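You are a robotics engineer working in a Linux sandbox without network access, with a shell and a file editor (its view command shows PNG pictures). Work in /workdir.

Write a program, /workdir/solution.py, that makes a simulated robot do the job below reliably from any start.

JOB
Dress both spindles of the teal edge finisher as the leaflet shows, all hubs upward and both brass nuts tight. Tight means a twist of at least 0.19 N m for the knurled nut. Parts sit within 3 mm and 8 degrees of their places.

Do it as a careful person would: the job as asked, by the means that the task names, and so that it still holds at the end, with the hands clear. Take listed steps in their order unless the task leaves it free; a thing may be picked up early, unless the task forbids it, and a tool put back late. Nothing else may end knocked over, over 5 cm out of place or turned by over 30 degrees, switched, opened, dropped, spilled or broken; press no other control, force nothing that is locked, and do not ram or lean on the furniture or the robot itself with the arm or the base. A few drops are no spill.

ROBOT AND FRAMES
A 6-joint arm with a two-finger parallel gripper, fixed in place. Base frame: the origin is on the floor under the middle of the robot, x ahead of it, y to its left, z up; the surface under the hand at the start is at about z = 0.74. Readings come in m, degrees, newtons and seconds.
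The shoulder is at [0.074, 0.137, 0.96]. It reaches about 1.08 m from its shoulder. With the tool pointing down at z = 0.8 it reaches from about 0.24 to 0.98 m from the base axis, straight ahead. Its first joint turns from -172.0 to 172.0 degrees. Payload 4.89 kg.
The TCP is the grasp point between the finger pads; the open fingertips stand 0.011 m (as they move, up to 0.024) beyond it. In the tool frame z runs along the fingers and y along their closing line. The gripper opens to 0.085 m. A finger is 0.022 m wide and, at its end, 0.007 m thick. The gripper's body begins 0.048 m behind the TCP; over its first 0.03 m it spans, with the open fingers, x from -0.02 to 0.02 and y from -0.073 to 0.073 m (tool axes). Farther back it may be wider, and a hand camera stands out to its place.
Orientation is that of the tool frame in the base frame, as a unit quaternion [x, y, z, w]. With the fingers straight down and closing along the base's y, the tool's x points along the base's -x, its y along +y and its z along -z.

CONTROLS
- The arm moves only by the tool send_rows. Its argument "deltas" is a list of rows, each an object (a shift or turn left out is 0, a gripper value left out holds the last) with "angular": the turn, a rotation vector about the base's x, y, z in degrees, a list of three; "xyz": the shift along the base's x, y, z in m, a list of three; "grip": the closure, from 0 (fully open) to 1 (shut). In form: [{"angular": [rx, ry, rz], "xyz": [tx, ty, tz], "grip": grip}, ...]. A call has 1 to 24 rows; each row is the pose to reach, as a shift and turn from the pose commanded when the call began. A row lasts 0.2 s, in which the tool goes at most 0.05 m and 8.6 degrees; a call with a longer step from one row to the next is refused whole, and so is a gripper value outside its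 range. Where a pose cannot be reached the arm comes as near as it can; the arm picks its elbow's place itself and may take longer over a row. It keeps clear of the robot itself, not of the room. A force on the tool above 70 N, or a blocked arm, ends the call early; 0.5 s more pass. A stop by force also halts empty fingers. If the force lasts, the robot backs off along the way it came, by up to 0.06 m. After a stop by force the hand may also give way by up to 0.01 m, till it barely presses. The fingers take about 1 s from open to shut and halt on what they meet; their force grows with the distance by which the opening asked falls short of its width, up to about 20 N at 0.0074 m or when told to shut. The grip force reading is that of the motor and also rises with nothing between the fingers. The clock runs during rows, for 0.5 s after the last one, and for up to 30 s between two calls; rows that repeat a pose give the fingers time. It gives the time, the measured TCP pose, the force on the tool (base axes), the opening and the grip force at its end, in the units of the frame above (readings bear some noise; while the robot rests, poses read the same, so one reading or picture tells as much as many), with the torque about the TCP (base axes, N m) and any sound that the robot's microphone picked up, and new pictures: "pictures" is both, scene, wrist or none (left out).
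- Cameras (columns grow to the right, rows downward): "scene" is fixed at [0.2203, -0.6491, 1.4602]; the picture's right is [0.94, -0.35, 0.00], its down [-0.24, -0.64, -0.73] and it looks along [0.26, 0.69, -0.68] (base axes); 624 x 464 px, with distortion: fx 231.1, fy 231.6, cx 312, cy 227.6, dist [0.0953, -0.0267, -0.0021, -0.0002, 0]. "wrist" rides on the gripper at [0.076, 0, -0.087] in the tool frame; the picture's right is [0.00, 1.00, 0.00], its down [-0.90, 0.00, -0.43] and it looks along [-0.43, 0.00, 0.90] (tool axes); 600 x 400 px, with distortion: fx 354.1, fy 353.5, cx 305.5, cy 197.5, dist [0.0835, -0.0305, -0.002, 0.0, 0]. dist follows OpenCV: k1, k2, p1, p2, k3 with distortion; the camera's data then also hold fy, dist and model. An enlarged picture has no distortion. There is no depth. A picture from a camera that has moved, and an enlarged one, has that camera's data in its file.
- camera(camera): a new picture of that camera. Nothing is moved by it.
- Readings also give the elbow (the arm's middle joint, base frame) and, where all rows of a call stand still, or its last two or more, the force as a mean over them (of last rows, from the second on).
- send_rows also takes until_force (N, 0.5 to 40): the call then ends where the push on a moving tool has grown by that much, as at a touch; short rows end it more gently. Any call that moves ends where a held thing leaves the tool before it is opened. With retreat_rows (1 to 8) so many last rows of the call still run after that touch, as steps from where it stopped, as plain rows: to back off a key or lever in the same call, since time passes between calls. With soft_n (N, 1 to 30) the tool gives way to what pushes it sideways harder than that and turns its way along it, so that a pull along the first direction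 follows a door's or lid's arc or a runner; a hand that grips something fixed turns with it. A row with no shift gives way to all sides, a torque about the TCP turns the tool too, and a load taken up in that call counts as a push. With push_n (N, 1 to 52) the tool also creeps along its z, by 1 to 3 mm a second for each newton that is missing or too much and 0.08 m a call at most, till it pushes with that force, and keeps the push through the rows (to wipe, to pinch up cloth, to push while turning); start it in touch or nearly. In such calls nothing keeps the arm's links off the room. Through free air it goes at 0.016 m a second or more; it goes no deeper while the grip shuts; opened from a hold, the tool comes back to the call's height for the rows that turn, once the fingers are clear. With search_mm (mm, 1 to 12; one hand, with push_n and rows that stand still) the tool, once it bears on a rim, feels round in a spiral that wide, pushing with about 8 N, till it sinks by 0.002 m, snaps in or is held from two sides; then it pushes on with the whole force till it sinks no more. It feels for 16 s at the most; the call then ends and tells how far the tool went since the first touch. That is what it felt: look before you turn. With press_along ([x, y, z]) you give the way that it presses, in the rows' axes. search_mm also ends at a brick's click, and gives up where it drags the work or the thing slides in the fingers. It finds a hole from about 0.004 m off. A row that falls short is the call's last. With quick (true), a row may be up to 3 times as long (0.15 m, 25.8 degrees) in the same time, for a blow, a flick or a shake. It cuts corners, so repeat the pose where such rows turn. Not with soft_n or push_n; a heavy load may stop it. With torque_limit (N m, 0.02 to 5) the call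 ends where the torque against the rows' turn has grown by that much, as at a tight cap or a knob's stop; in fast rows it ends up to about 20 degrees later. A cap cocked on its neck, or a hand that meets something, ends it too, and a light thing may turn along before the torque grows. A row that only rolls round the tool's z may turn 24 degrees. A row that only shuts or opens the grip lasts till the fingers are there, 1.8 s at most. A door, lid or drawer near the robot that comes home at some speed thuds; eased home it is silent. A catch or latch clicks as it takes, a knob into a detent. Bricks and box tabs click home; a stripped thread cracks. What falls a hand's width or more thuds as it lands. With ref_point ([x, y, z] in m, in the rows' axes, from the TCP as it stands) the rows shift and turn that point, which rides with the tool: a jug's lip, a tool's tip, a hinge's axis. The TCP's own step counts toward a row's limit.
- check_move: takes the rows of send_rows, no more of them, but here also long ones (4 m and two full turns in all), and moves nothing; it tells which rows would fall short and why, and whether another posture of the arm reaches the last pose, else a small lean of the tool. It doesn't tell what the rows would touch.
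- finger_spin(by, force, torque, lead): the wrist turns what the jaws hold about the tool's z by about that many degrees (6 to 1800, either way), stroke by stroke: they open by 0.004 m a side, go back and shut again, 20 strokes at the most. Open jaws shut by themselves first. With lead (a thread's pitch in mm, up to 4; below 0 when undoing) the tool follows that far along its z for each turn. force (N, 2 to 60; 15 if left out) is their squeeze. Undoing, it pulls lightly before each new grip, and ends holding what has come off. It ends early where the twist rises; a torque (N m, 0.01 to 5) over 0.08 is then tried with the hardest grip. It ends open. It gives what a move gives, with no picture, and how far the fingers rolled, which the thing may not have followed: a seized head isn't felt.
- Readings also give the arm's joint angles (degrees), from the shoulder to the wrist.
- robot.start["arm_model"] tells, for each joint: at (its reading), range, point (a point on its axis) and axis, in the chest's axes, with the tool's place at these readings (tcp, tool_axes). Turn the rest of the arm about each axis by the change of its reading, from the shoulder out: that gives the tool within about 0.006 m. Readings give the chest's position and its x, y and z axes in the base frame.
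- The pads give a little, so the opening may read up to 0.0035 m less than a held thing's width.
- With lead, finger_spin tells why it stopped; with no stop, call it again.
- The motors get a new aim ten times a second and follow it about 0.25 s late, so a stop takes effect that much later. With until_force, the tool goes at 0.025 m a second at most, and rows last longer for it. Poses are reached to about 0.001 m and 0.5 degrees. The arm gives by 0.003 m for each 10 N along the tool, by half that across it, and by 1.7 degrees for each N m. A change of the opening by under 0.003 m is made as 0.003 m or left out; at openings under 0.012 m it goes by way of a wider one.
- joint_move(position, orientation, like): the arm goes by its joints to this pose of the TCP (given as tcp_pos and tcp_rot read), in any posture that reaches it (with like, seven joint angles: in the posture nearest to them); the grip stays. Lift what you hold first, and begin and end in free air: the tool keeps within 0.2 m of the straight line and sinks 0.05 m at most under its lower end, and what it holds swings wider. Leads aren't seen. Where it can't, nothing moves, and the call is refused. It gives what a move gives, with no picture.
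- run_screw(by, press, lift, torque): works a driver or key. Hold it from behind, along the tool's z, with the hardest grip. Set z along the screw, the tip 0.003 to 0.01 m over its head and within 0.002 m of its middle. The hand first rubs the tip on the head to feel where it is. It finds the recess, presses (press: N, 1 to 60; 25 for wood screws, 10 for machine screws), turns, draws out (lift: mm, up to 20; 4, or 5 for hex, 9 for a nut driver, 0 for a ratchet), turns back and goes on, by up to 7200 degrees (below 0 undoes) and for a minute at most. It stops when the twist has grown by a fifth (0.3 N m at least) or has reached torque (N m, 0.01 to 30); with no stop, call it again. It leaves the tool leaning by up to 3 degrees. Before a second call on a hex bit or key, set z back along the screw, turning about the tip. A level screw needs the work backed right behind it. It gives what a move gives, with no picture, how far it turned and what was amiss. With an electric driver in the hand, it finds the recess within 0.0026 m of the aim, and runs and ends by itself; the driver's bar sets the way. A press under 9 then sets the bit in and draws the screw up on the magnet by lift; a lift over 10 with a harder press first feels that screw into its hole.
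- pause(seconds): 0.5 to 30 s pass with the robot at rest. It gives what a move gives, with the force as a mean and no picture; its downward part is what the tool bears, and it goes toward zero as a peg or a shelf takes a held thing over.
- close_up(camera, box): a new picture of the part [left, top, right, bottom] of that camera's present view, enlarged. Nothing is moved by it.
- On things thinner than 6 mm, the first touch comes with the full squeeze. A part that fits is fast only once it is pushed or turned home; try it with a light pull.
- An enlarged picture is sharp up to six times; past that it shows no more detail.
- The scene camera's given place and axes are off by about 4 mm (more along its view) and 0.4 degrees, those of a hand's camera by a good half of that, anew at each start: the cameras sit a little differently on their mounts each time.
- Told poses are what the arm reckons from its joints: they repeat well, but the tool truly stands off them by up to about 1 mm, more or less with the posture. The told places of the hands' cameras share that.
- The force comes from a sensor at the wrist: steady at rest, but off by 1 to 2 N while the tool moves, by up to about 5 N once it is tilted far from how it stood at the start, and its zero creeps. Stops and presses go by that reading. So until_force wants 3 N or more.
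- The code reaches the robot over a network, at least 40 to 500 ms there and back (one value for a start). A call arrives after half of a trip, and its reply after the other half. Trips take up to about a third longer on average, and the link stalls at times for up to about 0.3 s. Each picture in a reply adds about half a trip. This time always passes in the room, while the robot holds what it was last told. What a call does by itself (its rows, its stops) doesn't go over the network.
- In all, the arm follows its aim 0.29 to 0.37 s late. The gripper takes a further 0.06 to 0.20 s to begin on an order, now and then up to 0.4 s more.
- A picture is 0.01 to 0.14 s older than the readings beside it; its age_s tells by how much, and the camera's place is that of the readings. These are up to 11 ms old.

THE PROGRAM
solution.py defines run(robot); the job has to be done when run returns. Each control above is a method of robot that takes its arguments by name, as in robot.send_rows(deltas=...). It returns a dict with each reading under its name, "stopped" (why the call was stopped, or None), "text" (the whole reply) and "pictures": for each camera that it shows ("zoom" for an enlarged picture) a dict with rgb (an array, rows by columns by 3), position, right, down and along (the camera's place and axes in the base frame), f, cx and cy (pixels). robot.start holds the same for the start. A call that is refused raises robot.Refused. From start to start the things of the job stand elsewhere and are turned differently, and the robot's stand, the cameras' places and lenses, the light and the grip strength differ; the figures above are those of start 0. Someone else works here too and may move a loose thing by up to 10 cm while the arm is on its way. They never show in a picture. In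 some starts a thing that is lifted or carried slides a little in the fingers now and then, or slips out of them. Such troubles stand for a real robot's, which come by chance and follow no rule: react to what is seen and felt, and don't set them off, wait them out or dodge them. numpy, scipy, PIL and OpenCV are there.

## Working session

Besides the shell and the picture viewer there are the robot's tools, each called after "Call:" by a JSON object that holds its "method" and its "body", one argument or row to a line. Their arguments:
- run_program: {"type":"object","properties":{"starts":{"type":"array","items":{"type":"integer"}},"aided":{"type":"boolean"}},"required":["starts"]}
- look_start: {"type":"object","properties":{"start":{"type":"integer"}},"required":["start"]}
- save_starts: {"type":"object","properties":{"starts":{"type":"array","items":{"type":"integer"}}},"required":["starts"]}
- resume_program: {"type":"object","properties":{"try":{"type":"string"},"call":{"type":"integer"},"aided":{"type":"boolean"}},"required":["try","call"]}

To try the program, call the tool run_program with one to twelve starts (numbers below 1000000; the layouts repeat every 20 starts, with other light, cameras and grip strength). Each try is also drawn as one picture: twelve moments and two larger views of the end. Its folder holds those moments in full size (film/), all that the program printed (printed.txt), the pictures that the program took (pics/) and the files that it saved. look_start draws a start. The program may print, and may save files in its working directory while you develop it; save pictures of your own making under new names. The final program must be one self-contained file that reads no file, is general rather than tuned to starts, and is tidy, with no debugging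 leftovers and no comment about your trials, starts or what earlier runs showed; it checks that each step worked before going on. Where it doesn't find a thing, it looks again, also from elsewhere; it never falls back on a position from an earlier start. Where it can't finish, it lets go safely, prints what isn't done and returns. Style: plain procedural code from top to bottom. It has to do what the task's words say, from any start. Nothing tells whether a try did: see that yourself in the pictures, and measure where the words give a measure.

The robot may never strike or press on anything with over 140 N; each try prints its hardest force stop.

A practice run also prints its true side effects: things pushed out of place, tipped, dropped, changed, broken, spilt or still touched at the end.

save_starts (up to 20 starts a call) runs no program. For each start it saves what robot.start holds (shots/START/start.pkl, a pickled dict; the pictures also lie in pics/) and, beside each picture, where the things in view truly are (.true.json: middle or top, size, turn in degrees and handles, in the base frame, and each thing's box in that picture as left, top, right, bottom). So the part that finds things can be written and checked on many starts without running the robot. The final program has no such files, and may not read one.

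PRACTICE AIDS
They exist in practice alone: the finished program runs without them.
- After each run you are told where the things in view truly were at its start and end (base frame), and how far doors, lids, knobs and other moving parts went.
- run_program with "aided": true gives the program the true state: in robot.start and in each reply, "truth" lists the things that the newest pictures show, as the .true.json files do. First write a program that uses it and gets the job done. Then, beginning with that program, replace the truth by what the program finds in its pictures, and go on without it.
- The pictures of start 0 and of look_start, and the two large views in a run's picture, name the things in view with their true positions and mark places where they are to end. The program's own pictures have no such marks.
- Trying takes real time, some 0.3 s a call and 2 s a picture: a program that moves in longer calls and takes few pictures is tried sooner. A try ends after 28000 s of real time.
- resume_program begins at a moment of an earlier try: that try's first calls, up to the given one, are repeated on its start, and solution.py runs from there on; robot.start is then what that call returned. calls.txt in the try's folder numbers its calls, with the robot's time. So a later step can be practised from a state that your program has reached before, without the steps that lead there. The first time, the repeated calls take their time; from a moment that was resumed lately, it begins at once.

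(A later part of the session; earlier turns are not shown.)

```bash
cd /workdir; grep -v "search (" runs/013_start207/printed.txt | cut -c1-260
```

```text
  [1] t=1.0 p=[0.3552, -0.4311, 1.0664] F=[0.0, 0.0, -0.1] T=[0.01, 0.0, 0.0] w=0.0852 g=0.0  
  [20] free_spot () -> [0.644, -0.282]
  [23] t=48.4 p=[0.6444, -0.2817, 0.7507] F=[0.3, 0.2, 0.7] T=[-0.04, 0.04, 0.02] w=0.0852 g=0.5 stopped in row 24: TOUCH 
  [26] truth [('steel flange', [0.818, 0.384, 0.747], 138.0, 0), ('bristle wheel', [0.792, 0.261, 0.755], -33.0, 0), ('grooved burnisher', [0.643, 0.17, 0.754], 122.0, 0), ('steel flange', [0.653, 0.027, 0.747], 125.0, 0)]
  [26] fit_outline () -> ([0.8176, 0.0265, 0.7921, 0.0, 0.0, 0.0], 0.8833)
  [28] truth [('steel flange', [0.818, 0.384, 0.747], 138.0, 0), ('bristle wheel', [0.792, 0.261, 0.755], -33.0, 0), ('grooved burnisher', [0.643, 0.17, 0.754], 122.0, 0), ('steel flange', [0.653, 0.027, 0.747], 125.0, 0)]
  [28] fit_outline () -> ([0.8191, 0.0253, 0.7926, 0.0, 0.0, 0.0], 0.9500)
  [30] truth [('steel flange', [0.818, 0.384, 0.747], 138.0, 0), ('bristle wheel', [0.792, 0.261, 0.755], -33.0, 0), ('grooved burnisher', [0.643, 0.17, 0.754], 122.0, 0), ('steel flange', [0.653, 0.027, 0.747], 125.0, 0)]
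  [30] fit_outline () -> ([0.8174, 0.0269, 0.7934, 0.0, 0.0, 0.0], 0.9500)
  [32] truth [('steel flange', [0.818, 0.384, 0.747], 138.0, 0), ('bristle wheel', [0.792, 0.261, 0.755], -33.0, 0), ('grooved burnisher', [0.643, 0.17, 0.754], 122.0, 0), ('steel flange', [0.653, 0.027, 0.747], 125.0, 0)]
  [32] fit_outline () -> ([0.8168, 0.0249, 0.7923, 0.0, 0.0, 0.0], 0.9667)
  [34] truth [('steel flange', [0.818, 0.384, 0.747], 138.0, 0), ('bristle wheel', [0.792, 0.261, 0.755], -33.0, 0), ('grooved burnisher', [0.643, 0.17, 0.754], 122.0, 0), ('steel flange', [0.653, 0.027, 0.747], 125.0, 0)]
  [34] fit_outline () -> ([0.8166, -0.1252, 0.7925, 0.0, 0.0, 0.0], 0.9833)
  [36] truth [('steel flange', [0.818, 0.384, 0.747], 138.0, 0), ('bristle wheel', [0.792, 0.261, 0.755], -33.0, 0), ('grooved burnisher', [0.643, 0.17, 0.754], 122.0, 0), ('steel flange', [0.653, 0.027, 0.747], 125.0, 0)]
  [36] fit_outline () -> ([0.8177, -0.1234, 0.7929, 0.0, 0.0, 0.0], 1.0000)
  [38] truth [('steel flange', [0.818, 0.384, 0.747], 138.0, 0), ('bristle wheel', [0.792, 0.261, 0.755], -33.0, 0), ('grooved burnisher', [0.643, 0.17, 0.754], 122.0, 0), ('steel flange', [0.653, 0.027, 0.747], 125.0, 0)]
  [38] fit_outline () -> ([0.8192, -0.1251, 0.7925, 0.0, 0.0, 0.0], 0.9167)
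  [40] truth [('steel flange', [0.818, 0.384, 0.747], 138.0, 0), ('bristle wheel', [0.792, 0.261, 0.755], -33.0, 0), ('grooved burnisher', [0.643, 0.17, 0.754], 122.0, 0), ('steel flange', [0.653, 0.027, 0.747], 125.0, 0)]
  [40] fit_outline () -> ([0.818, -0.1235, 0.7922, 0.0, 0.0, 0.0], 0.9000)
table 0.7394 spindles ([0.8179, 0.0253], [0.8179, -0.1249]) facing -0.0003 err [-0.0006, -0.0001, 0.001, -0.0003, 0.0032, -0.0027] bounds ([0.6425, -0.5087], [0.9941, 0.3836])
    {kind=flange, xy=[0.4172, -0.4635], floor=0.7400, score=0.3558}
    {kind=spacer, xy=[0.7354, -0.5087], floor=0.7400, score=0.8597}
    {kind=cotton wheel, xy=[0.9567, -0.4853], floor=0.7400, score=0.8105}
    {kind=flange, xy=[0.6501, 0.0274], floor=0.7400, score=0.9356}
    {kind=flange, xy=[0.7651, 0.0459], floor=0.7400, score=0.4503}
    {kind=flange, xy=[0.7631, -0.1143], floor=0.7400, score=0.4459}
    {kind=flange, xy=[0.2858, -0.0379], floor=0.7400, score=0.3843}
    {kind=nut, xy=[0.7852, 0.1471], floor=0.7400, score=0.8918}
    {kind=flange, xy=[0.8168, 0.3836], floor=0.7400, score=0.9196}
    {kind=flange, xy=[0.4131, 0.3671], floor=0.7400, score=0.3698}
    {kind=burnisher, xy=[0.6425, 0.1718], floor=0.7400, score=0.8731}
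    {kind=bristle wheel, xy=[0.7928, 0.2621], floor=0.7400, score=0.9470}
    {kind=bristle wheel, xy=[0.3905, 0.5013], floor=0.7400, score=0.4720}
    {kind=flange, xy=[0.761, -0.065], floor=0.7400, score=0.3029}
    {kind=flange, xy=[0.7631, -0.0848], floor=0.7400, score=0.2967}
    {kind=nut, xy=[0.8675, -0.0723], floor=0.7900, score=0.5145}
    {kind=flange, xy=[0.761, -0.0157], floor=0.7400, score=0.3029}
    {kind=felt wheel, xy=[0.9941, -0.177], floor=0.7400, score=0.8871}
    {kind=flange, xy=[1.2546, -0.515], floor=0.7400, score=0.4455}
    {kind=flange, xy=[1.2547, -0.1777], floor=0.7400, score=0.4322}
    {kind=flange, xy=[1.2546, -0.4205], floor=0.7400, score=0.3402}
    {kind=flange, xy=[1.2546, -0.3403], floor=0.7400, score=0.3339}
    {kind=nut, xy=[0.9103, -0.0783], floor=0.7400, score=0.8306}
    {kind=flange, xy=[1.2547, -0.2271], floor=0.7400, score=0.4037}
    {kind=flange, xy=[1.2547, -0.0564], floor=0.7400, score=0.3251}
    {kind=flange, xy=[1.2547, 0.0073], floor=0.7400, score=0.3251}
===== flange left t 84.2 call 40
  [42] t=88.4 p=[0.6502, 0.0268, 0.9642] F=[0.5, -0.2, -0.3] T=[0.02, 0.06, 0.01] w=0.0852 g=0.0  
  [44] truth [('steel flange', [0.818, 0.384, 0.747], 138.0, 0), ('bristle wheel', [0.792, 0.261, 0.755], -33.0, 0), ('grooved burnisher', [0.643, 0.17, 0.754], 122.0, 0), ('steel flange', [0.653, 0.027, 0.747], 125.0, 0)]
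  [44] fit_outline () -> ([0.6534, 0.0268, 0.7534, 0.0, 0.0, -25.1764], 1.0000)
  [44] find_part (flange) -> ({kind=flange, xy=[0.6534, 0.0268], floor=0.7394, score=0.9356}, [0.6534, 0.0268, 0.7534, 0.0, 0.0, -25.1764])
  [44] plan_grasp () -> [0.6534, 0.0268, 0.769, 2.5898, 0.0]
  [46] t=93.7 p=[0.6532, 0.0266, 0.9642] F=[0.0, 0.3, 0.0] T=[-0.07, -0.02, -0.01] w=0.0396 g=0.1  
  [47] t=99.4 p=[0.6537, 0.0268, 0.8472] F=[1.0, -0.2, -0.1] T=[0.03, 0.13, 0.02] w=0.0396 g=0.2  
  [48] t=103.7 p=[0.6536, 0.0265, 0.7689] F=[0.2, -0.3, 0.7] T=[0.02, 0.04, 0.02] w=0.0396 g=0.0  
  [49] truth [('steel flange', [0.818, 0.384, 0.747], 138.0, 0), ('bristle wheel', [0.792, 0.261, 0.755], -33.0, 0), ('grooved burnisher', [0.643, 0.17, 0.754], 122.0, 0), ('steel flange', [0.653, 0.027, 0.747], 125.0, 0)]
  [49] fit_outline () -> ([0.6526, 0.0275, 0.7534, 0.0, 0.0, -24.0259], 0.7593)
  [51] t=107.2 p=[0.6527, 0.0276, 0.7691] F=[1.1, -0.4, 0.1] T=[0.0, 0.13, 0.0] w=0.0279 g=31.5  
  [54] truth [('steel flange', [0.818, 0.384, 0.747], 138.0, 0), ('bristle wheel', [0.792, 0.261, 0.755], -33.0, 0), ('grooved burnisher', [0.643, 0.17, 0.754], 122.0, 0), ('steel flange', [0.818, 0.025, 0.942], 149.0, 0)]
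  [54] fit_outline () -> ([0.819, 0.0261, 0.9474, 26.6154, -0.0982, -27.4528], 1.0000)
  [54] measure_held () -> [0.819, 0.0261, 0.9474, 26.6154, -0.0982, -27.4528]
  [56] t=119.7 p=[0.817, 0.0247, 0.8933] F=[-0.2, -0.1, -0.7] T=[0.06, 0.04, 0.0] w=0.0279 g=31.9  
  [57] t=124.3 p=[0.8169, 0.0247, 0.8432] F=[-0.1, 0.0, -0.9] T=[-0.02, -0.01, 0.01] w=0.0279 g=31.4  
  [58] t=125.6 p=[0.817, 0.0247, 0.8433] F=[0.2, -0.1, 0.1] T=[0.0, 0.03, 0.01] w=0.0411 g=0.0  
  [61] t=131.6 p=[0.7882, 0.0239, 0.9644] F=[1.1, -0.8, 0.4] T=[0.11, 0.15, -0.01] w=0.0852 g=0.2  
  [62] truth [('steel flange', [0.818, 0.384, 0.747], 138.0, 0), ('bristle wheel', [0.792, 0.261, 0.755], -33.0, 0), ('grooved burnisher', [0.643, 0.17, 0.754], 122.0, 0), ('steel flange', [0.817, 0.025, 0.809], 150.0, 0)]
  [62] height_on_spindle (flange, left) -> 0.8014
===== flange right t 131.6 call 62
  [64] t=138.1 p=[0.8168, 0.3837, 0.9644] F=[0.4, -0.7, 0.2] T=[0.1, 0.05, -0.01] w=0.0852 g=0.0  
  [66] truth [('steel flange', [0.818, 0.384, 0.747], 138.0, 0), ('bristle wheel', [0.792, 0.261, 0.755], -33.0, 0), ('grooved burnisher', [0.643, 0.17, 0.754], 122.0, 0), ('steel flange', [0.817, 0.025, 0.809], 150.0, 0)]
  [66] fit_outline () -> ([0.8184, 0.3841, 0.7534, 0.0, 0.0, -11.9578], 1.0000)
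  [66] find_part (flange) -> ({kind=flange, xy=[0.8184, 0.3841], floor=0.7394, score=0.9242}, [0.8184, 0.3841, 0.7534, 0.0, 0.0, -11.9578])
  [66] plan_grasp () -> [0.8184, 0.3841, 0.769, 26.8582, 0.0]
  [68] t=143.1 p=[0.8183, 0.3833, 0.9645] F=[0.6, -0.5, 0.1] T=[0.05, 0.09, 0.01] w=0.0396 g=0.0  
  [69] t=148.8 p=[0.8187, 0.3837, 0.8471] F=[1.1, -0.2, -0.1] T=[0.03, 0.15, 0.02] w=0.0396 g=0.1  
  [70] t=153.2 p=[0.819, 0.3838, 0.7689] F=[0.2, -0.2, 0.4] T=[0.01, 0.03, 0.01] w=0.0396 g=0.0  
  [71] truth [('steel flange', [0.818, 0.384, 0.747], 138.0, 0), ('bristle wheel', [0.792, 0.261, 0.755], -33.0, 0), ('grooved burnisher', [0.643, 0.17, 0.754], 122.0, 0), ('steel flange', [0.817, 0.025, 0.809], 150.0, 0)]
  [71] fit_outline () -> ([0.8176, 0.3842, 0.7534, 0.0, 0.0, -12.4786], 0.9630)
  [73] t=156.4 p=[0.8171, 0.3845, 0.7693] F=[0.7, -0.4, 0.0] T=[0.09, 0.12, -0.01] w=0.0276 g=32.0  
  [76] truth [('steel flange', [0.818, -0.125, 0.942], 91.0, 0), ('bristle wheel', [0.792, 0.261, 0.755], -33.0, 0), ('grooved burnisher', [0.643, 0.17, 0.754], 122.0, 0), ('steel flange', [0.817, 0.025, 0.809], 150.0, 0)]
  [76] fit_outline () -> ([0.8188, -0.124, 0.9475, -20.6635, -0.211, 21.3818], 1.0000)
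  [76] measure_held () -> [0.8188, -0.124, 0.9475, -20.6635, -0.211, 21.3818]
  [78] t=170.0 p=[0.817, -0.1256, 0.9073] F=[0.4, -0.6, -1.8] T=[0.06, 0.05, -0.01] w=0.0276 g=31.8 stopped in row 22: TOUCH 
  [81] t=175.5 p=[0.8169, -0.1254, 0.8845] F=[0.6, 0.5, -1.3] T=[0.03, 0.1, -0.02] w=0.0276 g=31.6 stopped in row 11: TOUCH 
  [84] t=180.8 p=[0.8171, -0.1252, 0.8716] F=[0.3, 0.2, -0.9] T=[0.07, 0.16, 0.0] w=0.0276 g=31.2 stopped in row 8: TOUCH 
  [87] t=185.2 p=[0.8174, -0.1251, 0.873] F=[0.7, -0.4, -0.5] T=[0.11, 0.17, -0.16] w=0.0279 g=31.5 stopped in row 3: TOUCH 
  [90] t=189.8 p=[0.8171, -0.1254, 0.8752] F=[1.2, -0.8, -0.9] T=[0.06, 0.11, 0.19] w=0.0279 g=30.9 stopped in row 3: TOUCH 
  [93] t=194.6 p=[0.8175, -0.1253, 0.8769] F=[1.7, -0.5, 0.2] T=[0.09, 0.15, -0.12] w=0.0276 g=32.0 stopped in row 3: TOUCH 
  [96] t=199.7 p=[0.8174, -0.1256, 0.8787] F=[0.4, -0.8, -0.4] T=[0.07, 0.07, 0.11] w=0.0279 g=32.1 stopped in row 3: TOUCH 
  [99] t=205.0 p=[0.8172, -0.1252, 0.8808] F=[0.3, 0.2, 0.7] T=[-0.06, 0.07, -0.19] w=0.0279 g=32.3 stopped in row 3: TOUCH 
  [102] t=210.6 p=[0.817, -0.1253, 0.8828] F=[0.0, -0.2, 0.6] T=[0.06, 0.04, 0.14] w=0.0276 g=31.7 stopped in row 3: TOUCH 
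Trying again: the flange does not go on the spindle
  [103] free_spot () -> [0.716, -0.328]
  [106] t=223.0 p=[0.7161, -0.3276, 0.7694] F=[0.6, -0.3, 0.0] T=[0.05, 0.05, 0.0] w=0.0279 g=32.0 stopped in row 24: TOUCH 
  [107] t=224.5 p=[0.7161, -0.3276, 0.7694] F=[0.5, -0.5, -0.4] T=[0.07, 0.06, 0.01] w=0.0408 g=0.0  
  [110] t=230.3 p=[0.7164, -0.3278, 0.9645] F=[0.6, -0.6, -0.6] T=[0.08, 0.08, -0.01] w=0.0852 g=0.1  
  [112] truth [('steel flange', [0.716, -0.327, 0.747], 104.0, 0), ('bristle wheel', [0.792, 0.261, 0.755], -33.0, 0), ('grooved burnisher', [0.643, 0.17, 0.754], 122.0, 0), ('steel flange', [0.817, 0.025, 0.809], 150.0, 0)]
  [112] fit_outline () -> ([0.7165, -0.3269, 0.7534, 0.0, 0.0, 14.0357], 1.0000)
  [112] find_part (flange) -> ({kind=flange, xy=[0.7165, -0.3269], floor=0.7394, score=2.0000}, [0.7165, -0.3269, 0.7534, 0.0, 0.0, 14.0357])
  [112] plan_grasp () -> [0.7165, -0.3269, 0.769, -26.4724, 0.0]
  [114] t=235.3 p=[0.7165, -0.3268, 0.9645] F=[0.3, -0.2, -0.1] T=[0.01, 0.04, -0.01] w=0.0399 g=0.0  
  [115] t=241.0 p=[0.7167, -0.3271, 0.8468] F=[0.4, -0.4, -0.3] T=[0.04, 0.07, 0.01] w=0.0399 g=0.0  
  [116] t=245.3 p=[0.7163, -0.3271, 0.7694] F=[0.4, -0.4, -0.3] T=[0.06, 0.06, 0.01] w=0.0399 g=0.1  
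  [117] truth [('steel flange', [0.716, -0.327, 0.747], 104.0, 0), ('bristle wheel', [0.792, 0.261, 0.755], -33.0, 0), ('grooved burnisher', [0.643, 0.17, 0.754], 122.0, 0), ('steel flange', [0.817, 0.025, 0.809], 150.0, 0)]
  [117] fit_outline () -> ([0.7162, -0.3265, 0.7534, 0.0, 0.0, 15.4779], 0.6667)
  [119] t=248.8 p=[0.7172, -0.3265, 0.7694] F=[0.2, -0.4, 0.1] T=[-0.01, 0.08, 0.0] w=0.0279 g=31.6  
  [122] truth [('steel flange', [0.818, -0.125, 0.942], 148.0, 0), ('bristle wheel', [0.792, 0.261, 0.755], -33.0, 0), ('grooved burnisher', [0.643, 0.17, 0.754], 122.0, 0), ('steel flange', [0.817, 0.025, 0.809], 150.0, 0)]
  [122] fit_outline () -> ([0.8184, -0.1245, 0.9474, 18.0493, -0.3114, -19.5101], 1.0000)
  [122] measure_held () -> [0.8184, -0.1245, 0.9474, 18.0493, -0.3114, -19.5101]
  [124] t=261.8 p=[0.8178, -0.1254, 0.8931] F=[0.5, -0.4, -0.5] T=[0.05, 0.07, 0.02] w=0.0279 g=31.8  
  [125] t=265.7 p=[0.8176, -0.1253, 0.8514] F=[1.1, -0.2, -0.9] T=[0.0, 0.16, 0.02] w=0.0279 g=31.5  
  [126] t=267.2 p=[0.8176, -0.1252, 0.8514] F=[0.8, -0.2, -0.2] T=[0.0, 0.13, 0.02] w=0.0408 g=0.1  
  [129] t=273.4 p=[0.7882, -0.1202, 0.9643] F=[0.6, -0.2, -0.3] T=[0.03, 0.1, 0.0] w=0.0852 g=0.0  
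  [130] truth [('steel flange', [0.817, -0.125, 0.809], 150.0, 0), ('bristle wheel', [0.792, 0.261, 0.755], -33.0, 0), ('grooved burnisher', [0.643, 0.17, 0.754], 122.0, 0), ('steel flange', [0.817, 0.025, 0.809], 150.0, 0)]
  [130] height_on_spindle (flange, right) -> 0.8014
===== bristle wheel left t 273.4 call 130
  [132] t=278.0 p=[0.7925, 0.262, 0.9646] F=[0.2, -1.0, 0.3] T=[0.12, 0.02, 0.01] w=0.0852 g=0.0  
  [134] truth [('steel flange', [0.817, -0.125, 0.809], 150.0, 0), ('bristle wheel', [0.792, 0.261, 0.755], -33.0, 0), ('grooved burnisher', [0.643, 0.17, 0.754], 122.0, 0), ('steel flange', [0.817, 0.025, 0.809], 150.0, 0)]
  [134] fit_outline () -> ([0.7928, 0.2606, 0.7694, 0.0, 0.0, -2.7353], 1.0000)
  [134] find_part (bristle wheel) -> ({kind=bristle wheel, xy=[0.7928, 0.2606], floor=0.7394, score=0.9477}, [0.7928, 0.2606, 0.7694, 0.0, 0.0, -2.7353])
  [134] plan_grasp () -> [0.7928, 0.2606, 0.7824, 19.5771, 0.0]
  [136] t=282.6 p=[0.7924, 0.2605, 0.9644] F=[0.7, -0.3, 0.1] T=[0.04, 0.11, -0.01] w=0.0483 g=0.1  
  [137] t=288.4 p=[0.7927, 0.2606, 0.8462] F=[-0.1, 0.1, 0.5] T=[-0.03, -0.01, 0.0] w=0.048 g=0.0  
  [138] t=292.2 p=[0.7928, 0.2607, 0.7829] F=[0.3, -0.3, 0.2] T=[0.03, 0.03, 0.02] w=0.048 g=0.0  
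  [139] truth [('steel flange', [0.817, -0.125, 0.809], 150.0, 0), ('bristle wheel', [0.792, 0.261, 0.755], -33.0, 0), ('grooved burnisher', [0.643, 0.17, 0.754], 122.0, 0), ('steel flange', [0.817, 0.025, 0.809], 150.0, 0)]
  [139] fit_outline () -> ([0.7919, 0.2606, 0.7694, 0.0, 0.0, -3.5748], 0.7963)
  [141] t=295.4 p=[0.7921, 0.2601, 0.7827] F=[0.3, 0.2, 0.7] T=[-0.05, 0.05, 0.01] w=0.0357 g=31.9  
  [144] truth [('steel flange', [0.817, -0.125, 0.809], 150.0, 0), ('bristle wheel', [0.818, 0.025, 0.936], -29.0, 0), ('grooved burnisher', [0.643, 0.17, 0.754], 122.0, 0), ('steel flange', [0.817, 0.025, 0.809], 150.0, 0)]
  [144] fit_outline () -> ([0.819, 0.0258, 0.9497, 23.1516, 0.0029, -22.5203], 1.0000)
  [144] measure_held () -> [0.819, 0.0258, 0.9497, 23.1516, 0.0029, -22.5203]
  [146] t=308.2 p=[0.8167, 0.0246, 0.8938] F=[0.2, -0.3, -0.6] T=[0.04, 0.06, 0.01] w=0.0357 g=32.3  
  [147] t=311.4 p=[0.817, 0.0247, 0.8643] F=[-0.1, -0.6, 1.2] T=[0.07, -0.01, 0.01] w=0.0357 g=31.7 stopped in row 13: TOUCH 
  [150] t=315.6 p=[0.8167, 0.0247, 0.8642] F=[1.0, -0.8, 0.2] T=[0.15, 0.08, -0.04] w=0.0357 g=31.5 stopped in row 4: TOUCH 
  [153] t=320.0 p=[0.8166, 0.0245, 0.864] F=[0.3, 0.0, 0.5] T=[0.0, -0.01, 0.01] w=0.0357 g=31.4 stopped in row 4: TOUCH 
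  [156] t=324.3 p=[0.8168, 0.0244, 0.8664] F=[0.5, 0.1, -0.5] T=[0.02, -0.06, -0.07] w=0.0357 g=31.7 stopped in row 2: TOUCH 
  [159] t=329.0 p=[0.8167, 0.0249, 0.8669] F=[1.7, 0.2, -3.8] T=[0.25, 0.06, 0.09] w=0.036 g=31.8 stopped in row 3: TOUCH 
  [162] t=333.3 p=[0.8174, 0.0249, 0.8719] F=[0.2, -0.2, -0.4] T=[0.2, -0.14, -0.08] w=0.0357 g=31.9 stopped in row 1: TOUCH 
  [165] t=337.9 p=[0.8173, 0.0249, 0.8715] F=[-0.1, 1.1, -1.2] T=[0.03, 0.37, 0.06] w=0.0357 g=31.9 stopped in row 1: TOUCH 
  [168] t=342.6 p=[0.8174, 0.0254, 0.8753] F=[0.6, 0.1, -0.1] T=[0.14, -0.02, -0.02] w=0.0357 g=31.4 stopped in row 1: TOUCH 
  [171] t=347.5 p=[0.8173, 0.0248, 0.8781] F=[1.7, -0.5, -0.9] T=[0.07, -0.16, 0.04] w=0.0357 g=31.5 stopped in row 1: TOUCH 
Trying again: the bristle wheel does not go on the spindle
  [172] t=349.0 p=[0.8166, 0.025, 0.9521] F=[0.5, -0.7, -0.6] T=[0.09, 0.09, -0.01] w=0.0 g=25.8 stopped in row 4: the held thing left the tool; the commanded pose is now the measured one 
Stopped: stopped in row 4: the held thing left the tool; the commanded pose is now the measured one
Not done: bristle wheel (left), burnisher (left), cotton wheel (right), felt wheel (right), spacer (right), nut (left), nut (right)
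```

```bash
cd /workdir; for s in 200 201 208; do echo "#### $s"; grep -E "=====|Trying|table |measure_held|TOUCH|left the|spin t|plan_grasp|free_spot|Looking|    \{" runs/013_start$s/printed.txt | cut -c1-230; done
```

```text
#### 200
  [20] free_spot () -> [0.512, 0.412]
  [23] t=46.4 p=[0.5122, 0.4116, 0.7511] F=[0.2, -0.5, 0.7] T=[0.05, -0.01, 0.01] w=0.085 g=0.0 stopped in row 24: TOUCH 
table 0.7397 spindles ([0.7173, 0.1254], [0.7173, -0.0245]) facing 0.0231 err [0.0009, -0.0, -0.0014, 0.0001, -0.0008, 0.0016] bounds ([0.5099, -0.2592], [0.8599, 0.4659])
    {kind=felt wheel, xy=[0.6417, -0.2592], floor=0.7400, score=0.9116}
    {kind=nut, xy=[0.5706, 0.0487], floor=0.7400, score=0.8892}
    {kind=cotton wheel, xy=[0.5121, -0.0819], floor=0.7400, score=0.9130}
    {kind=spacer, xy=[0.8369, -0.1415], floor=0.7400, score=0.8398}
    {kind=flange, xy=[0.8599, 0.0506], floor=0.7400, score=0.9169}
    {kind=flange, xy=[0.2817, -0.0154], floor=0.7400, score=0.4100}
    {kind=flange, xy=[0.6542, -0.0178], floor=0.7400, score=0.4095}
    {kind=flange, xy=[0.6542, 0.1206], floor=0.7400, score=0.4515}
    {kind=burnisher, xy=[0.5099, 0.2173], floor=0.7400, score=0.8688}
    {kind=flange, xy=[0.6685, 0.3236], floor=0.7400, score=0.9228}
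    {kind=flange, xy=[0.2796, 0.2336], floor=0.7400, score=0.4132}
    {kind=bristle wheel, xy=[0.7928, 0.2882], floor=0.7400, score=0.9459}
    {kind=bristle wheel, xy=[0.3523, 0.5436], floor=0.7400, score=0.3681}
    {kind=nut, xy=[0.7752, 0.4659], floor=0.7400, score=0.8979}
    {kind=flange, xy=[0.6727, 0.0336], floor=0.7400, score=0.2628}
    {kind=flange, xy=[0.7278, -0.0468], floor=0.7900, score=0.2933}
===== flange left t 80.4 call 40
  [44] plan_grasp () -> [0.6691, 0.329, 0.7693, 28.3723, 0.0]
  [54] measure_held () -> [0.7178, 0.1255, 0.9476, 19.6686, -0.3383, -19.8265]
===== flange right t 125.2 call 62
  [66] plan_grasp () -> [0.8616, 0.0511, 0.7693, 3.647, 0.0]
  [76] measure_held () -> [0.7182, -0.0241, 0.9479, -29.3521, -0.0564, -30.8316]
===== bristle wheel left t 167.7 call 84
  [88] plan_grasp () -> [0.7922, 0.2905, 0.7827, 21.6422, 0.0]
  [98] measure_held () -> [0.7184, 0.1262, 0.9504, 15.0952, 0.2249, -14.7404]
  [101] t=204.2 p=[0.7163, 0.1248, 0.8586] F=[-0.1, 0.1, 0.5] T=[0.01, -0.04, 0.02] w=0.0359 g=31.1 stopped in row 14: TOUCH 
===== burnisher left t 210.3 call 106
  [110] plan_grasp () -> [0.5078, 0.2201, 0.7734, 26.1758, 0.0]
  [120] measure_held () -> [0.7179, 0.1257, 0.9575, 1.6436, -0.4754, -2.3537]
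  [123] t=245.1 p=[0.7166, 0.1253, 0.8794] F=[-0.2, 0.1, 0.9] T=[0.02, -0.01, 0.01] w=0.048 g=31.5 stopped in row 7: TOUCH 
===== cotton wheel right t 250.8 call 128
  [132] plan_grasp () -> [0.5089, -0.0788, 0.7807, -9.9524, 0.0]
  [142] measure_held () -> [0.7183, -0.0243, 0.9511, -4.1167, 0.2402, 4.3225]
  [145] t=286.6 p=[0.7166, -0.0247, 0.8567] F=[0.1, 0.2, 0.4] T=[-0.04, 0.02, 0.01] w=0.0359 g=31.6 stopped in row 15: TOUCH 
===== felt wheel right t 292.7 call 150
  [154] plan_grasp () -> [0.6407, -0.2565, 0.7787, -23.8314, 0.0]
  [164] measure_held () -> [0.7172, -0.0236, 0.951, -13.0158, -0.1769, 12.9682]
  [167] t=327.1 p=[0.7174, -0.0249, 0.8826] F=[-0.2, 0.1, -0.5] T=[-0.01, 0.0, 0.01] w=0.0359 g=31.7 stopped in row 6: TOUCH 
===== spacer right t 333.1 call 172
  [176] plan_grasp () -> [0.8387, -0.1412, 0.7655, -10.2796, 0.0]
  [186] measure_held () -> [0.718, -0.0242, 0.9497, -9.1249, -0.3094, 8.6181]
  [188] t=365.2 p=[0.7162, -0.0244, 0.8953] F=[0.3, -0.4, 0.7] T=[0.06, 0.04, 0.0] w=0.0257 g=31.7 stopped in row 24: TOUCH 
===== nut left t 370.9 call 193
  [197] plan_grasp () -> [0.5695, 0.0515, 0.7664, 5.7765, 0.0]
Trying again: the nut is not between the fingers
  [208] plan_grasp () -> [0.5694, 0.0516, 0.7664, 5.7815, 0.0]
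Trying again: the nut is not between the fingers
  [219] plan_grasp () -> [0.5696, 0.0515, 0.7664, 5.774, 0.0]
Trying again: the nut is not between the fingers
  [230] plan_grasp () -> [0.5693, 0.0515, 0.7664, 5.774, 0.0]
Trying again: the nut is not between the fingers
  [241] plan_grasp () -> [0.5695, 0.0516, 0.7664, 5.7801, 0.0]
  [251] measure_held () -> [0.7191, 0.1267, 0.9517, 10.7994, -0.3415, 0.0]
  [256] spin t: 553.9 | tcp_pos: [0.7167, 0.125, 0.9057] | contact_force: [0.1, -0.2, 0.2] | mean force: [0.09, 0.06, 0.08] | wrist_torque: [0.02, 0.01, 0.0] | gripper_width: 0.0511 | grasp_force: 0.0 | fingers rolled: 1060.0 | st
  [257] spin t: 618.5 | tcp_pos: [0.7171, 0.1252, 0.9034] | contact_force: [0.4, 0.3, 0.5] | mean force: [0.23, 0.19, 0.36] | wrist_torque: [-0.04, 0.06, 0.01] | gripper_width: 0.0511 | grasp_force: 0.0 | fingers rolled: 900.0 | s
  [258] spin t: 654.3 | tcp_pos: [0.7167, 0.1251, 0.9032] | contact_force: [0.2, 0.0, 0.2] | mean force: [0.22, 0.04, 0.09] | wrist_torque: [0.01, 0.03, 0.0] | gripper_width: 0.0511 | grasp_force: 0.0 | fingers rolled: 182.0 | str
===== nut right t 658.7 call 262
  [266] plan_grasp () -> [0.7738, 0.4687, 0.7664, 33.286, 0.0]
Trying again: the nut is not between the fingers
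  [277] plan_grasp () -> [0.7736, 0.4687, 0.7664, 33.2974, 0.0]
Trying again: the nut is not between the fingers
  [288] plan_grasp () -> [0.7738, 0.4688, 0.7664, 33.2991, 0.0]
Trying again: the nut is not between the fingers
  [299] plan_grasp () -> [0.7738, 0.4688, 0.7664, 33.2947, 0.0]
Trying again: the nut is not between the fingers
  [310] plan_grasp () -> [0.7741, 0.4688, 0.7664, 33.2857, 0.0]
Trying again: the nut is not between the fingers
  [321] plan_grasp () -> [0.7739, 0.4689, 0.7664, 33.2971, 0.0]
Trying again: the nut is not between the fingers
  [332] plan_grasp () -> [0.7738, 0.4687, 0.7664, 33.2931, 0.0]
Trying again: the nut is not between the fingers
  [343] plan_grasp () -> [0.7737, 0.4688, 0.7664, 33.2976, 0.0]
Trying again: the nut is not between the fingers
#### 201
  [20] free_spot () -> [0.414, 0.268]
  [23] t=42.3 p=[0.4142, 0.2683, 0.7509] F=[-0.2, -0.7, 1.2] T=[0.1, -0.02, 0.0] w=0.085 g=0.3 stopped in row 24: TOUCH 
table 0.7395 spindles ([0.6171, -0.075], [0.6171, -0.2249]) facing 0.0270 err [0.001, -0.0035, 0.0033, 0.0008, -0.0021, -0.001] bounds ([0.3646, -0.5908], [0.8619, 0.3034])
    {kind=spacer, xy=[0.8471, -0.3323], floor=0.7400, score=0.8333}
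    {kind=cotton wheel, xy=[0.8619, -0.4732], floor=0.7400, score=0.8677}
    {kind=flange, xy=[0.4727, -0.5908], floor=0.7400, score=0.9048}
    {kind=flange, xy=[0.5454, 0.0586], floor=0.7400, score=0.9377}
    {kind=flange, xy=[0.5692, -0.2392], floor=0.7400, score=0.3921}
    {kind=flange, xy=[0.5672, -0.093], floor=0.7400, score=0.4115}
    {kind=felt wheel, xy=[0.385, -0.1452], floor=0.7400, score=0.9338}
    {kind=nut, xy=[0.5242, -0.5034], floor=0.7400, score=0.8948}
    {kind=flange, xy=[0.5651, -0.1629], floor=0.7400, score=0.3255}
    {kind=burnisher, xy=[0.587, 0.3034], floor=0.7400, score=0.9264}
    {kind=bristle wheel, xy=[0.6951, 0.0867], floor=0.7400, score=0.9200}
    {kind=nut, xy=[0.3646, 0.1068], floor=0.7400, score=0.8930}
    {kind=flange, xy=[0.3988, -0.1218], floor=0.7400, score=0.3551}
    {kind=bristle wheel, xy=[0.3161, 0.4812], floor=0.7400, score=0.2766}
    {kind=nut, xy=[0.8599, -0.4273], floor=0.7400, score=0.2844}
    {kind=nut, xy=[0.8922, -0.4415], floor=0.7400, score=0.2565}
===== flange left t 75.2 call 40
  [44] plan_grasp () -> [0.5441, 0.0615, 0.7691, -22.764, 0.0]
  [54] measure_held () -> [0.6167, -0.0754, 0.949, 3.9645, -0.1182, -3.6964]
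===== flange right t 118.4 call 62
  [66] plan_grasp () -> [0.4699, -0.5873, 0.7691, -55.0825, 0.0]
  [76] measure_held () -> [0.6167, -0.2246, 0.9487, 2.1921, -0.3633, -2.0267]
===== bristle wheel left t 162.7 call 84
  [88] plan_grasp () -> [0.6936, 0.0872, 0.7825, 7.8399, 0.0]
  [98] measure_held () -> [0.6173, -0.075, 0.9511, -2.773, -0.3624, 3.0449]
  [101] t=197.6 p=[0.6161, -0.075, 0.8582] F=[-0.4, -0.3, 0.6] T=[0.04, -0.06, 0.0] w=0.0359 g=20.5 stopped in row 14: TOUCH 
===== burnisher left t 203.7 call 106
  [110] plan_grasp () -> [0.5841, 0.3047, 0.7732, 30.1724, 0.0]
  [120] measure_held () -> [0.6159, -0.0753, 0.9581, -13.7403, -0.2682, 13.8039]
  [123] t=238.7 p=[0.6172, -0.0751, 0.8791] F=[0.0, 0.0, 1.0] T=[-0.01, -0.03, 0.0] w=0.048 g=20.8 stopped in row 7: TOUCH 
===== cotton wheel right t 244.4 call 128
  [132] plan_grasp () -> [0.8561, -0.4679, 0.7829, -30.4439, 20.0]
  [138] free_spot () -> [0.722, -0.448]
  [141] t=275.7 p=[0.7184, -0.4464, 0.7833] F=[-0.2, -0.2, 1.1] T=[0.02, -0.02, -0.01] w=0.0359 g=20.8 stopped in row 23: TOUCH 
  [147] plan_grasp () -> [0.7219, -0.4488, 0.7805, -34.1388, 0.0]
  [157] measure_held () -> [0.6154, -0.2252, 0.9512, -28.6676, 0.0973, -31.2247]
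  [160] t=313.7 p=[0.6173, -0.2249, 0.8558] F=[0.4, 0.4, 2.1] T=[-0.06, 0.01, 0.0] w=0.0359 g=20.7 stopped in row 15: TOUCH 
===== felt wheel right t 319.8 call 165
  [169] plan_grasp () -> [0.3816, -0.1409, 0.7785, -23.6645, 0.0]
  [179] measure_held () -> [0.6159, -0.2255, 0.9505, -35.2544, -0.0187, -24.4308]
  [182] t=352.6 p=[0.6163, -0.2247, 0.8831] F=[-0.7, 0.3, 1.5] T=[-0.02, -0.11, 0.01] w=0.0355 g=21.2 stopped in row 6: TOUCH 
===== spacer right t 358.7 call 187
  [191] plan_grasp () -> [0.8449, -0.3293, 0.7653, -22.7603, 0.0]
  [201] measure_held () -> [0.6151, -0.2257, 0.9504, -31.3191, -0.4554, -28.8134]
  [203] t=390.7 p=[0.6168, -0.2246, 0.8952] F=[-1.4, -0.1, 1.4] T=[0.0, -0.12, 0.0] w=0.0261 g=21.0 stopped in row 24: TOUCH 
===== nut left t 396.5 call 208
  [212] plan_grasp () -> [0.522, -0.4996, 0.7662, -47.2377, 0.0]
  [222] measure_held () -> [0.6163, -0.0756, 0.9521, -7.663, 0.104, 0.0]
  [224] t=427.8 p=[0.6159, -0.0748, 0.9099] F=[0.4, -0.3, 1.2] T=[-0.02, 0.05, -0.01] w=0.0335 g=21.4 stopped in row 21: TOUCH 
  [227] spin t: 499.4 | tcp_pos: [0.6174, -0.0753, 0.9051] | contact_force: [0.4, 0.6, 0.7] | mean force: [0.38, 0.19, 0.76] | wrist_torque: [-0.09, 0.06, -0.02] | gripper_width: 0.0511 | grasp_force: 0.0 | fingers rolled: 1070.0 
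  [228] spin t: 565.6 | tcp_pos: [0.6172, -0.0752, 0.9027] | contact_force: [-0.9, 0.0, 0.1] | mean force: [-0.79, 0.23, -0.08] | wrist_torque: [0.0, -0.13, -0.02] | gripper_width: 0.0511 | grasp_force: 0.1 | fingers rolled: 890.0
  [229] spin t: 647.0 | tcp_pos: [0.6175, -0.0749, 0.9018] | contact_force: [-0.9, 0.0, 0.5] | mean force: [-0.97, 0.02, 0.74] | wrist_torque: [0.0, -0.14, -0.04] | gripper_width: 0.0511 | grasp_force: 0.1 | fingers rolled: 683.0 
  [230] spin t: 713.6 | tcp_pos: [0.618, -0.0748, 0.9003] | contact_force: [-0.7, 0.2, 0.0] | mean force: [-0.47, 0.11, 0.31] | wrist_torque: [-0.04, -0.09, -0.02] | gripper_width: 0.0511 | grasp_force: 0.0 | fingers rolled: 760.0
  [231] spin t: 782.3 | tcp_pos: [0.6167, -0.0744, 0.9014] | contact_force: [-0.5, 0.0, -0.1] | mean force: [-0.4, 0.09, -0.25] | wrist_torque: [0.0, -0.08, -0.04] | gripper_width: 0.0511 | grasp_force: 0.1 | fingers rolled: 402.0
===== nut right t 788.4 call 235
  [239] plan_grasp () -> [0.3622, 0.1088, 0.7662, 19.811, 0.0]
  [249] measure_held () -> [0.6186, -0.226, 0.9525, -21.9819, -0.1604, 0.0]
  [251] t=819.1 p=[0.6155, -0.2245, 0.9175] F=[-1.1, 0.7, 1.2] T=[-0.21, -0.2, -0.03] w=0.0339 g=20.9 stopped in row 18: TOUCH 
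  [254] spin t: 890.0 | tcp_pos: [0.6172, -0.2249, 0.9143] | contact_force: [-0.8, -0.3, 1.3] | mean force: [-0.64, -0.29, 0.7] | wrist_torque: [0.03, -0.14, -0.02] | gripper_width: 0.0511 | grasp_force: 0.0 | fingers rolled: 1060
  [255] spin t: 956.6 | tcp_pos: [0.6186, -0.2246, 0.9109] | contact_force: [0.3, 0.5, 0.9] | mean force: [-0.1, 0.35, 0.68] | wrist_torque: [-0.09, 0.05, -0.04] | gripper_width: 0.0511 | grasp_force: 0.0 | fingers rolled: 900.0 |
  [256] spin t: 1019.8 | tcp_pos: [0.6171, -0.2252, 0.9104] | contact_force: [-1.0, 0.3, -0.2] | mean force: [-0.51, 0.17, -0.01] | wrist_torque: [-0.04, -0.15, -0.03] | gripper_width: 0.0511 | grasp_force: 0.0 | fingers rolled: 7
  [257] spin t: 1087.1 | tcp_pos: [0.617, -0.2255, 0.9108] | contact_force: [-0.5, -0.1, 0.5] | mean force: [-0.57, -0.24, 0.4] | wrist_torque: [0.01, -0.08, -0.03] | gripper_width: 0.0515 | grasp_force: 0.2 | fingers rolled: 387.
  [258] spin t: 1120.5 | tcp_pos: [0.617, -0.2253, 0.9107] | contact_force: [-0.8, 0.1, 0.1] | mean force: [-0.81, 0.36, 0.2] | wrist_torque: [0.0, -0.12, -0.03] | gripper_width: 0.0511 | grasp_force: 0.0 | fingers rolled: 126.0 |
#### 208
  [20] free_spot () -> [0.62, 0.222]
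  [23] t=42.5 p=[0.62, 0.2224, 0.7511] F=[0.2, -0.1, 0.9] T=[0.01, -0.02, 0.03] w=0.0852 g=0.3 stopped in row 24: TOUCH 
table 0.7398 spindles ([0.8168, -0.0251], [0.817, -0.1752]) facing 0.0732 err [0.0003, -0.0016, 0.0032, -0.0019, -0.0013, -0.0005] bounds ([0.5709, -0.5274], [0.9648, 0.3153])
    {kind=cotton wheel, xy=[0.7034, -0.215], floor=0.7400, score=0.2748}
    {kind=bristle wheel, xy=[0.6046, 0.0183], floor=0.7400, score=0.9532}
    {kind=felt wheel, xy=[0.5709, -0.4069], floor=0.7400, score=0.9214}
    {kind=flange, xy=[0.7808, -0.1879], floor=0.7400, score=0.6314}
    {kind=flange, xy=[0.9114, -0.5274], floor=0.7400, score=0.9037}
    {kind=flange, xy=[0.4296, -0.482], floor=0.7400, score=0.2599}
    {kind=nut, xy=[0.7086, -0.2538], floor=0.7400, score=0.8768}
    {kind=nut, xy=[0.7017, -0.1747], floor=0.7400, score=0.8855}
    {kind=spacer, xy=[0.7638, -0.375], floor=0.7400, score=0.8564}
    {kind=flange, xy=[0.7672, -0.0096], floor=0.7400, score=0.4582}
    {kind=flange, xy=[0.7651, -0.1205], floor=0.7400, score=0.3116}
    {kind=burnisher, xy=[0.7726, 0.3153], floor=0.7400, score=0.9135}
    {kind=bristle wheel, xy=[0.3925, 0.4792], floor=0.7400, score=0.4215}
    {kind=felt wheel, xy=[0.2738, 0.2014], floor=0.7400, score=0.2852}
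    {kind=flange, xy=[0.7983, 0.1863], floor=0.7400, score=0.9202}
    {kind=flange, xy=[0.4152, 0.3445], floor=0.7400, score=0.4424}
    {kind=flange, xy=[0.5618, -0.3851], floor=0.7400, score=0.3488}
    {kind=cotton wheel, xy=[0.9648, -0.3285], floor=0.7400, score=0.8112}
    {kind=flange, xy=[0.7898, -0.7285], floor=0.7400, score=0.3207}
    {kind=flange, xy=[0.7651, -0.0691], floor=0.7400, score=0.3018}
    {kind=flange, xy=[1.2547, -0.1409], floor=0.7400, score=0.3855}
    {kind=flange, xy=[1.2547, -0.515], floor=0.7400, score=0.3344}
    {kind=flange, xy=[1.2547, -0.2271], floor=0.7400, score=0.3437}
    {kind=flange, xy=[0.8024, 0.5974], floor=0.7400, score=0.2942}
===== flange left t 74.3 call 40
  [44] plan_grasp () -> [0.7978, 0.1886, 0.7694, 14.3359, 0.0]
Trying again: the flange is not between the fingers
  [58] plan_grasp () -> [0.9047, -0.5209, 0.7715, -31.6619, 33.0]
  [64] free_spot () -> [0.586, 0.314]
  [67] t=134.8 p=[0.5803, 0.3112, 0.771] F=[-1.7, -0.6, 2.7] T=[0.05, -0.16, 0.01] w=0.0276 g=38.8 stopped in row 22: TOUCH 
  [73] plan_grasp () -> [0.5868, 0.315, 0.7694, 30.881, 0.0]
  [83] measure_held () -> [0.8174, -0.0249, 0.9488, 9.5046, -0.035, -9.4587]
===== flange right t 181.0 call 91
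  [95] plan_grasp () -> [0.7119, 0.1883, 0.7694, 16.1085, 0.0]
  [105] measure_held () -> [0.817, -0.1746, 0.9483, 13.1784, 0.0844, -12.931]
  [107] t=211.9 p=[0.8167, -0.1752, 0.907] F=[-0.6, 0.0, -0.9] T=[0.0, -0.01, 0.02] w=0.028 g=38.9 stopped in row 22: TOUCH 
  [110] t=216.3 p=[0.8161, -0.1753, 0.8956] F=[-0.6, -0.3, -0.9] T=[0.03, -0.01, 0.02] w=0.028 g=38.7 stopped in row 7: TOUCH 
===== bristle wheel left t 229.3 call 118
  [122] plan_grasp () -> [0.6024, 0.0189, 0.7828, 2.0008, 0.0]
  [132] measure_held () -> [0.8164, -0.0252, 0.9508, -26.6982, 0.4125, 26.6436]
  [135] t=262.9 p=[0.8167, -0.0244, 0.8589] F=[-0.5, -0.3, 0.7] T=[0.05, -0.05, 0.02] w=0.036 g=38.5 stopped in row 14: TOUCH 
===== burnisher left t 269.3 call 140
  [144] plan_grasp () -> [0.7712, 0.3152, 0.7735, 23.9038, 0.0]
  [154] measure_held () -> [0.8165, -0.0258, 0.9579, -22.5344, -0.2514, 22.7964]
  [157] t=303.8 p=[0.8166, -0.0242, 0.8799] F=[-1.2, -0.6, 0.6] T=[0.04, -0.02, 0.03] w=0.0476 g=37.6 stopped in row 7: TOUCH 
===== cotton wheel right t 309.6 call 162
  [166] plan_grasp () -> [0.9596, -0.3241, 0.7831, -19.8092, 20.0]
  [172] free_spot () -> [0.578, -0.054]
  [175] t=341.8 p=[0.5746, -0.0541, 0.7829] F=[0.0, -0.9, 2.5] T=[0.11, 0.03, 0.03] w=0.0356 g=37.4 stopped in row 22: TOUCH 
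  [181] plan_grasp () -> [0.5781, -0.0546, 0.7808, -6.0173, 0.0]
  [191] measure_held () -> [0.816, -0.1754, 0.9505, 9.0421, 0.1643, -8.8598]
  [194] t=379.1 p=[0.817, -0.1749, 0.8572] F=[-0.2, 0.2, 1.0] T=[-0.05, -0.06, 0.03] w=0.0356 g=38.9 stopped in row 14: TOUCH 
===== felt wheel right t 385.6 call 199
  [203] plan_grasp () -> [0.5684, -0.4047, 0.7788, -38.5185, 0.0]
  [213] measure_held () -> [0.8167, -0.1755, 0.9509, -6.3896, -0.3675, 6.5791]
  [216] t=418.8 p=[0.8156, -0.1746, 0.8827] F=[-0.2, 0.0, 1.1] T=[-0.02, -0.04, 0.03] w=0.0356 g=38.5 stopped in row 6: TOUCH 
===== spacer right t 424.2 call 221
  [225] plan_grasp () -> [0.7626, -0.3734, 0.7656, -27.9864, 0.0]
  [235] measure_held () -> [0.8164, -0.1751, 0.9505, -24.9028, 0.1156, 24.3238]
  [238] t=456.0 p=[0.8163, -0.1747, 0.8953] F=[-0.1, 0.1, 0.8] T=[-0.01, -0.04, 0.03] w=0.0256 g=39.4 stopped in row 2: TOUCH 
===== nut left t 461.8 call 243
  [247] plan_grasp () -> [0.7053, -0.2511, 0.7664, -11.2645, 0.0]
Trying again: the nut is not between the fingers
  [258] plan_grasp () -> [0.7049, -0.251, 0.7664, -11.2689, 0.0]
Trying again: the nut is not between the fingers
  [269] plan_grasp () -> [0.7053, -0.2513, 0.7664, -11.2761, 0.0]
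Trying again: the nut is not between the fingers
  [280] plan_grasp () -> [0.7053, -0.2512, 0.7664, -11.2705, 0.0]
Trying again: the nut is not between the fingers
  [291] plan_grasp () -> [0.7051, -0.2509, 0.7664, -11.2567, 0.0]
Trying again: the nut is not between the fingers
  [302] plan_grasp () -> [0.7052, -0.2512, 0.7664, -11.2698, 0.0]
Trying again: the nut is not between the fingers
  [313] plan_grasp () -> [0.7049, -0.2514, 0.7664, -11.2952, 0.0]
  [323] measure_held () -> [0.8164, -0.0247, 0.9522, -1.896, -0.0833, 0.0]
  [325] t=609.5 p=[0.8159, -0.0247, 0.9106] F=[-0.8, -0.3, 0.7] T=[0.01, 0.0, 0.03] w=0.034 g=39.0 stopped in row 20: TOUCH 
  [328] spin t: 681.9 | tcp_pos: [0.8171, -0.0252, 0.9062] | contact_force: [-0.2, -0.5, 0.5] | mean force: [-0.3, -0.28, 0.38] | wrist_torque: [0.06, -0.02, 0.0] | gripper_width: 0.0508 | grasp_force: 0.0 | fingers rolled: 1060.0
  [329] spin t: 747.7 | tcp_pos: [0.8173, -0.0247, 0.9026] | contact_force: [-0.4, -0.1, 0.3] | mean force: [-0.37, -0.27, 0.29] | wrist_torque: [0.01, -0.05, 0.02] | gripper_width: 0.0508 | grasp_force: 0.1 | fingers rolled: 900.
  [330] spin t: 783.6 | tcp_pos: [0.8175, -0.0248, 0.9021] | contact_force: [-0.3, 0.0, 0.2] | mean force: [-0.39, -0.02, 0.33] | wrist_torque: [0.0, -0.05, 0.02] | gripper_width: 0.0508 | grasp_force: 0.1 | fingers rolled: 181.0 
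===== nut right t 787.8 call 334
  [338] plan_grasp () -> [0.7, -0.1748, 0.7664, -15.2794, 0.0]
  [348] measure_held () -> [0.8186, -0.1753, 0.952, -13.033, 0.0422, 0.0]
  [350] t=816.0 p=[0.816, -0.1748, 0.9183] F=[-0.3, -0.1, 0.8] T=[0.02, -0.07, 0.02] w=0.0336 g=38.4 stopped in row 18: TOUCH 
  [353] spin t: 886.9 | tcp_pos: [0.8174, -0.175, 0.9144] | contact_force: [-0.3, 0.1, -0.1] | mean force: [-0.31, 0.11, 0.08] | wrist_torque: [-0.02, -0.02, 0.03] | gripper_width: 0.0508 | grasp_force: 0.1 | fingers rolled: 1060.
  [354] spin t: 952.7 | tcp_pos: [0.8169, -0.1753, 0.911] | contact_force: [-0.2, 0.3, 0.2] | mean force: [-0.29, 0.21, 0.0] | wrist_torque: [-0.05, -0.01, 0.02] | gripper_width: 0.0508 | grasp_force: 0.1 | fingers rolled: 900.0 |
  [355] spin t: 989.0 | tcp_pos: [0.8173, -0.1752, 0.911] | contact_force: [-0.2, -0.1, 0.2] | mean force: [-0.37, -0.04, 0.16] | wrist_torque: [0.0, -0.02, 0.02] | gripper_width: 0.0508 | grasp_force: 0.1 | fingers rolled: 181.0 
```

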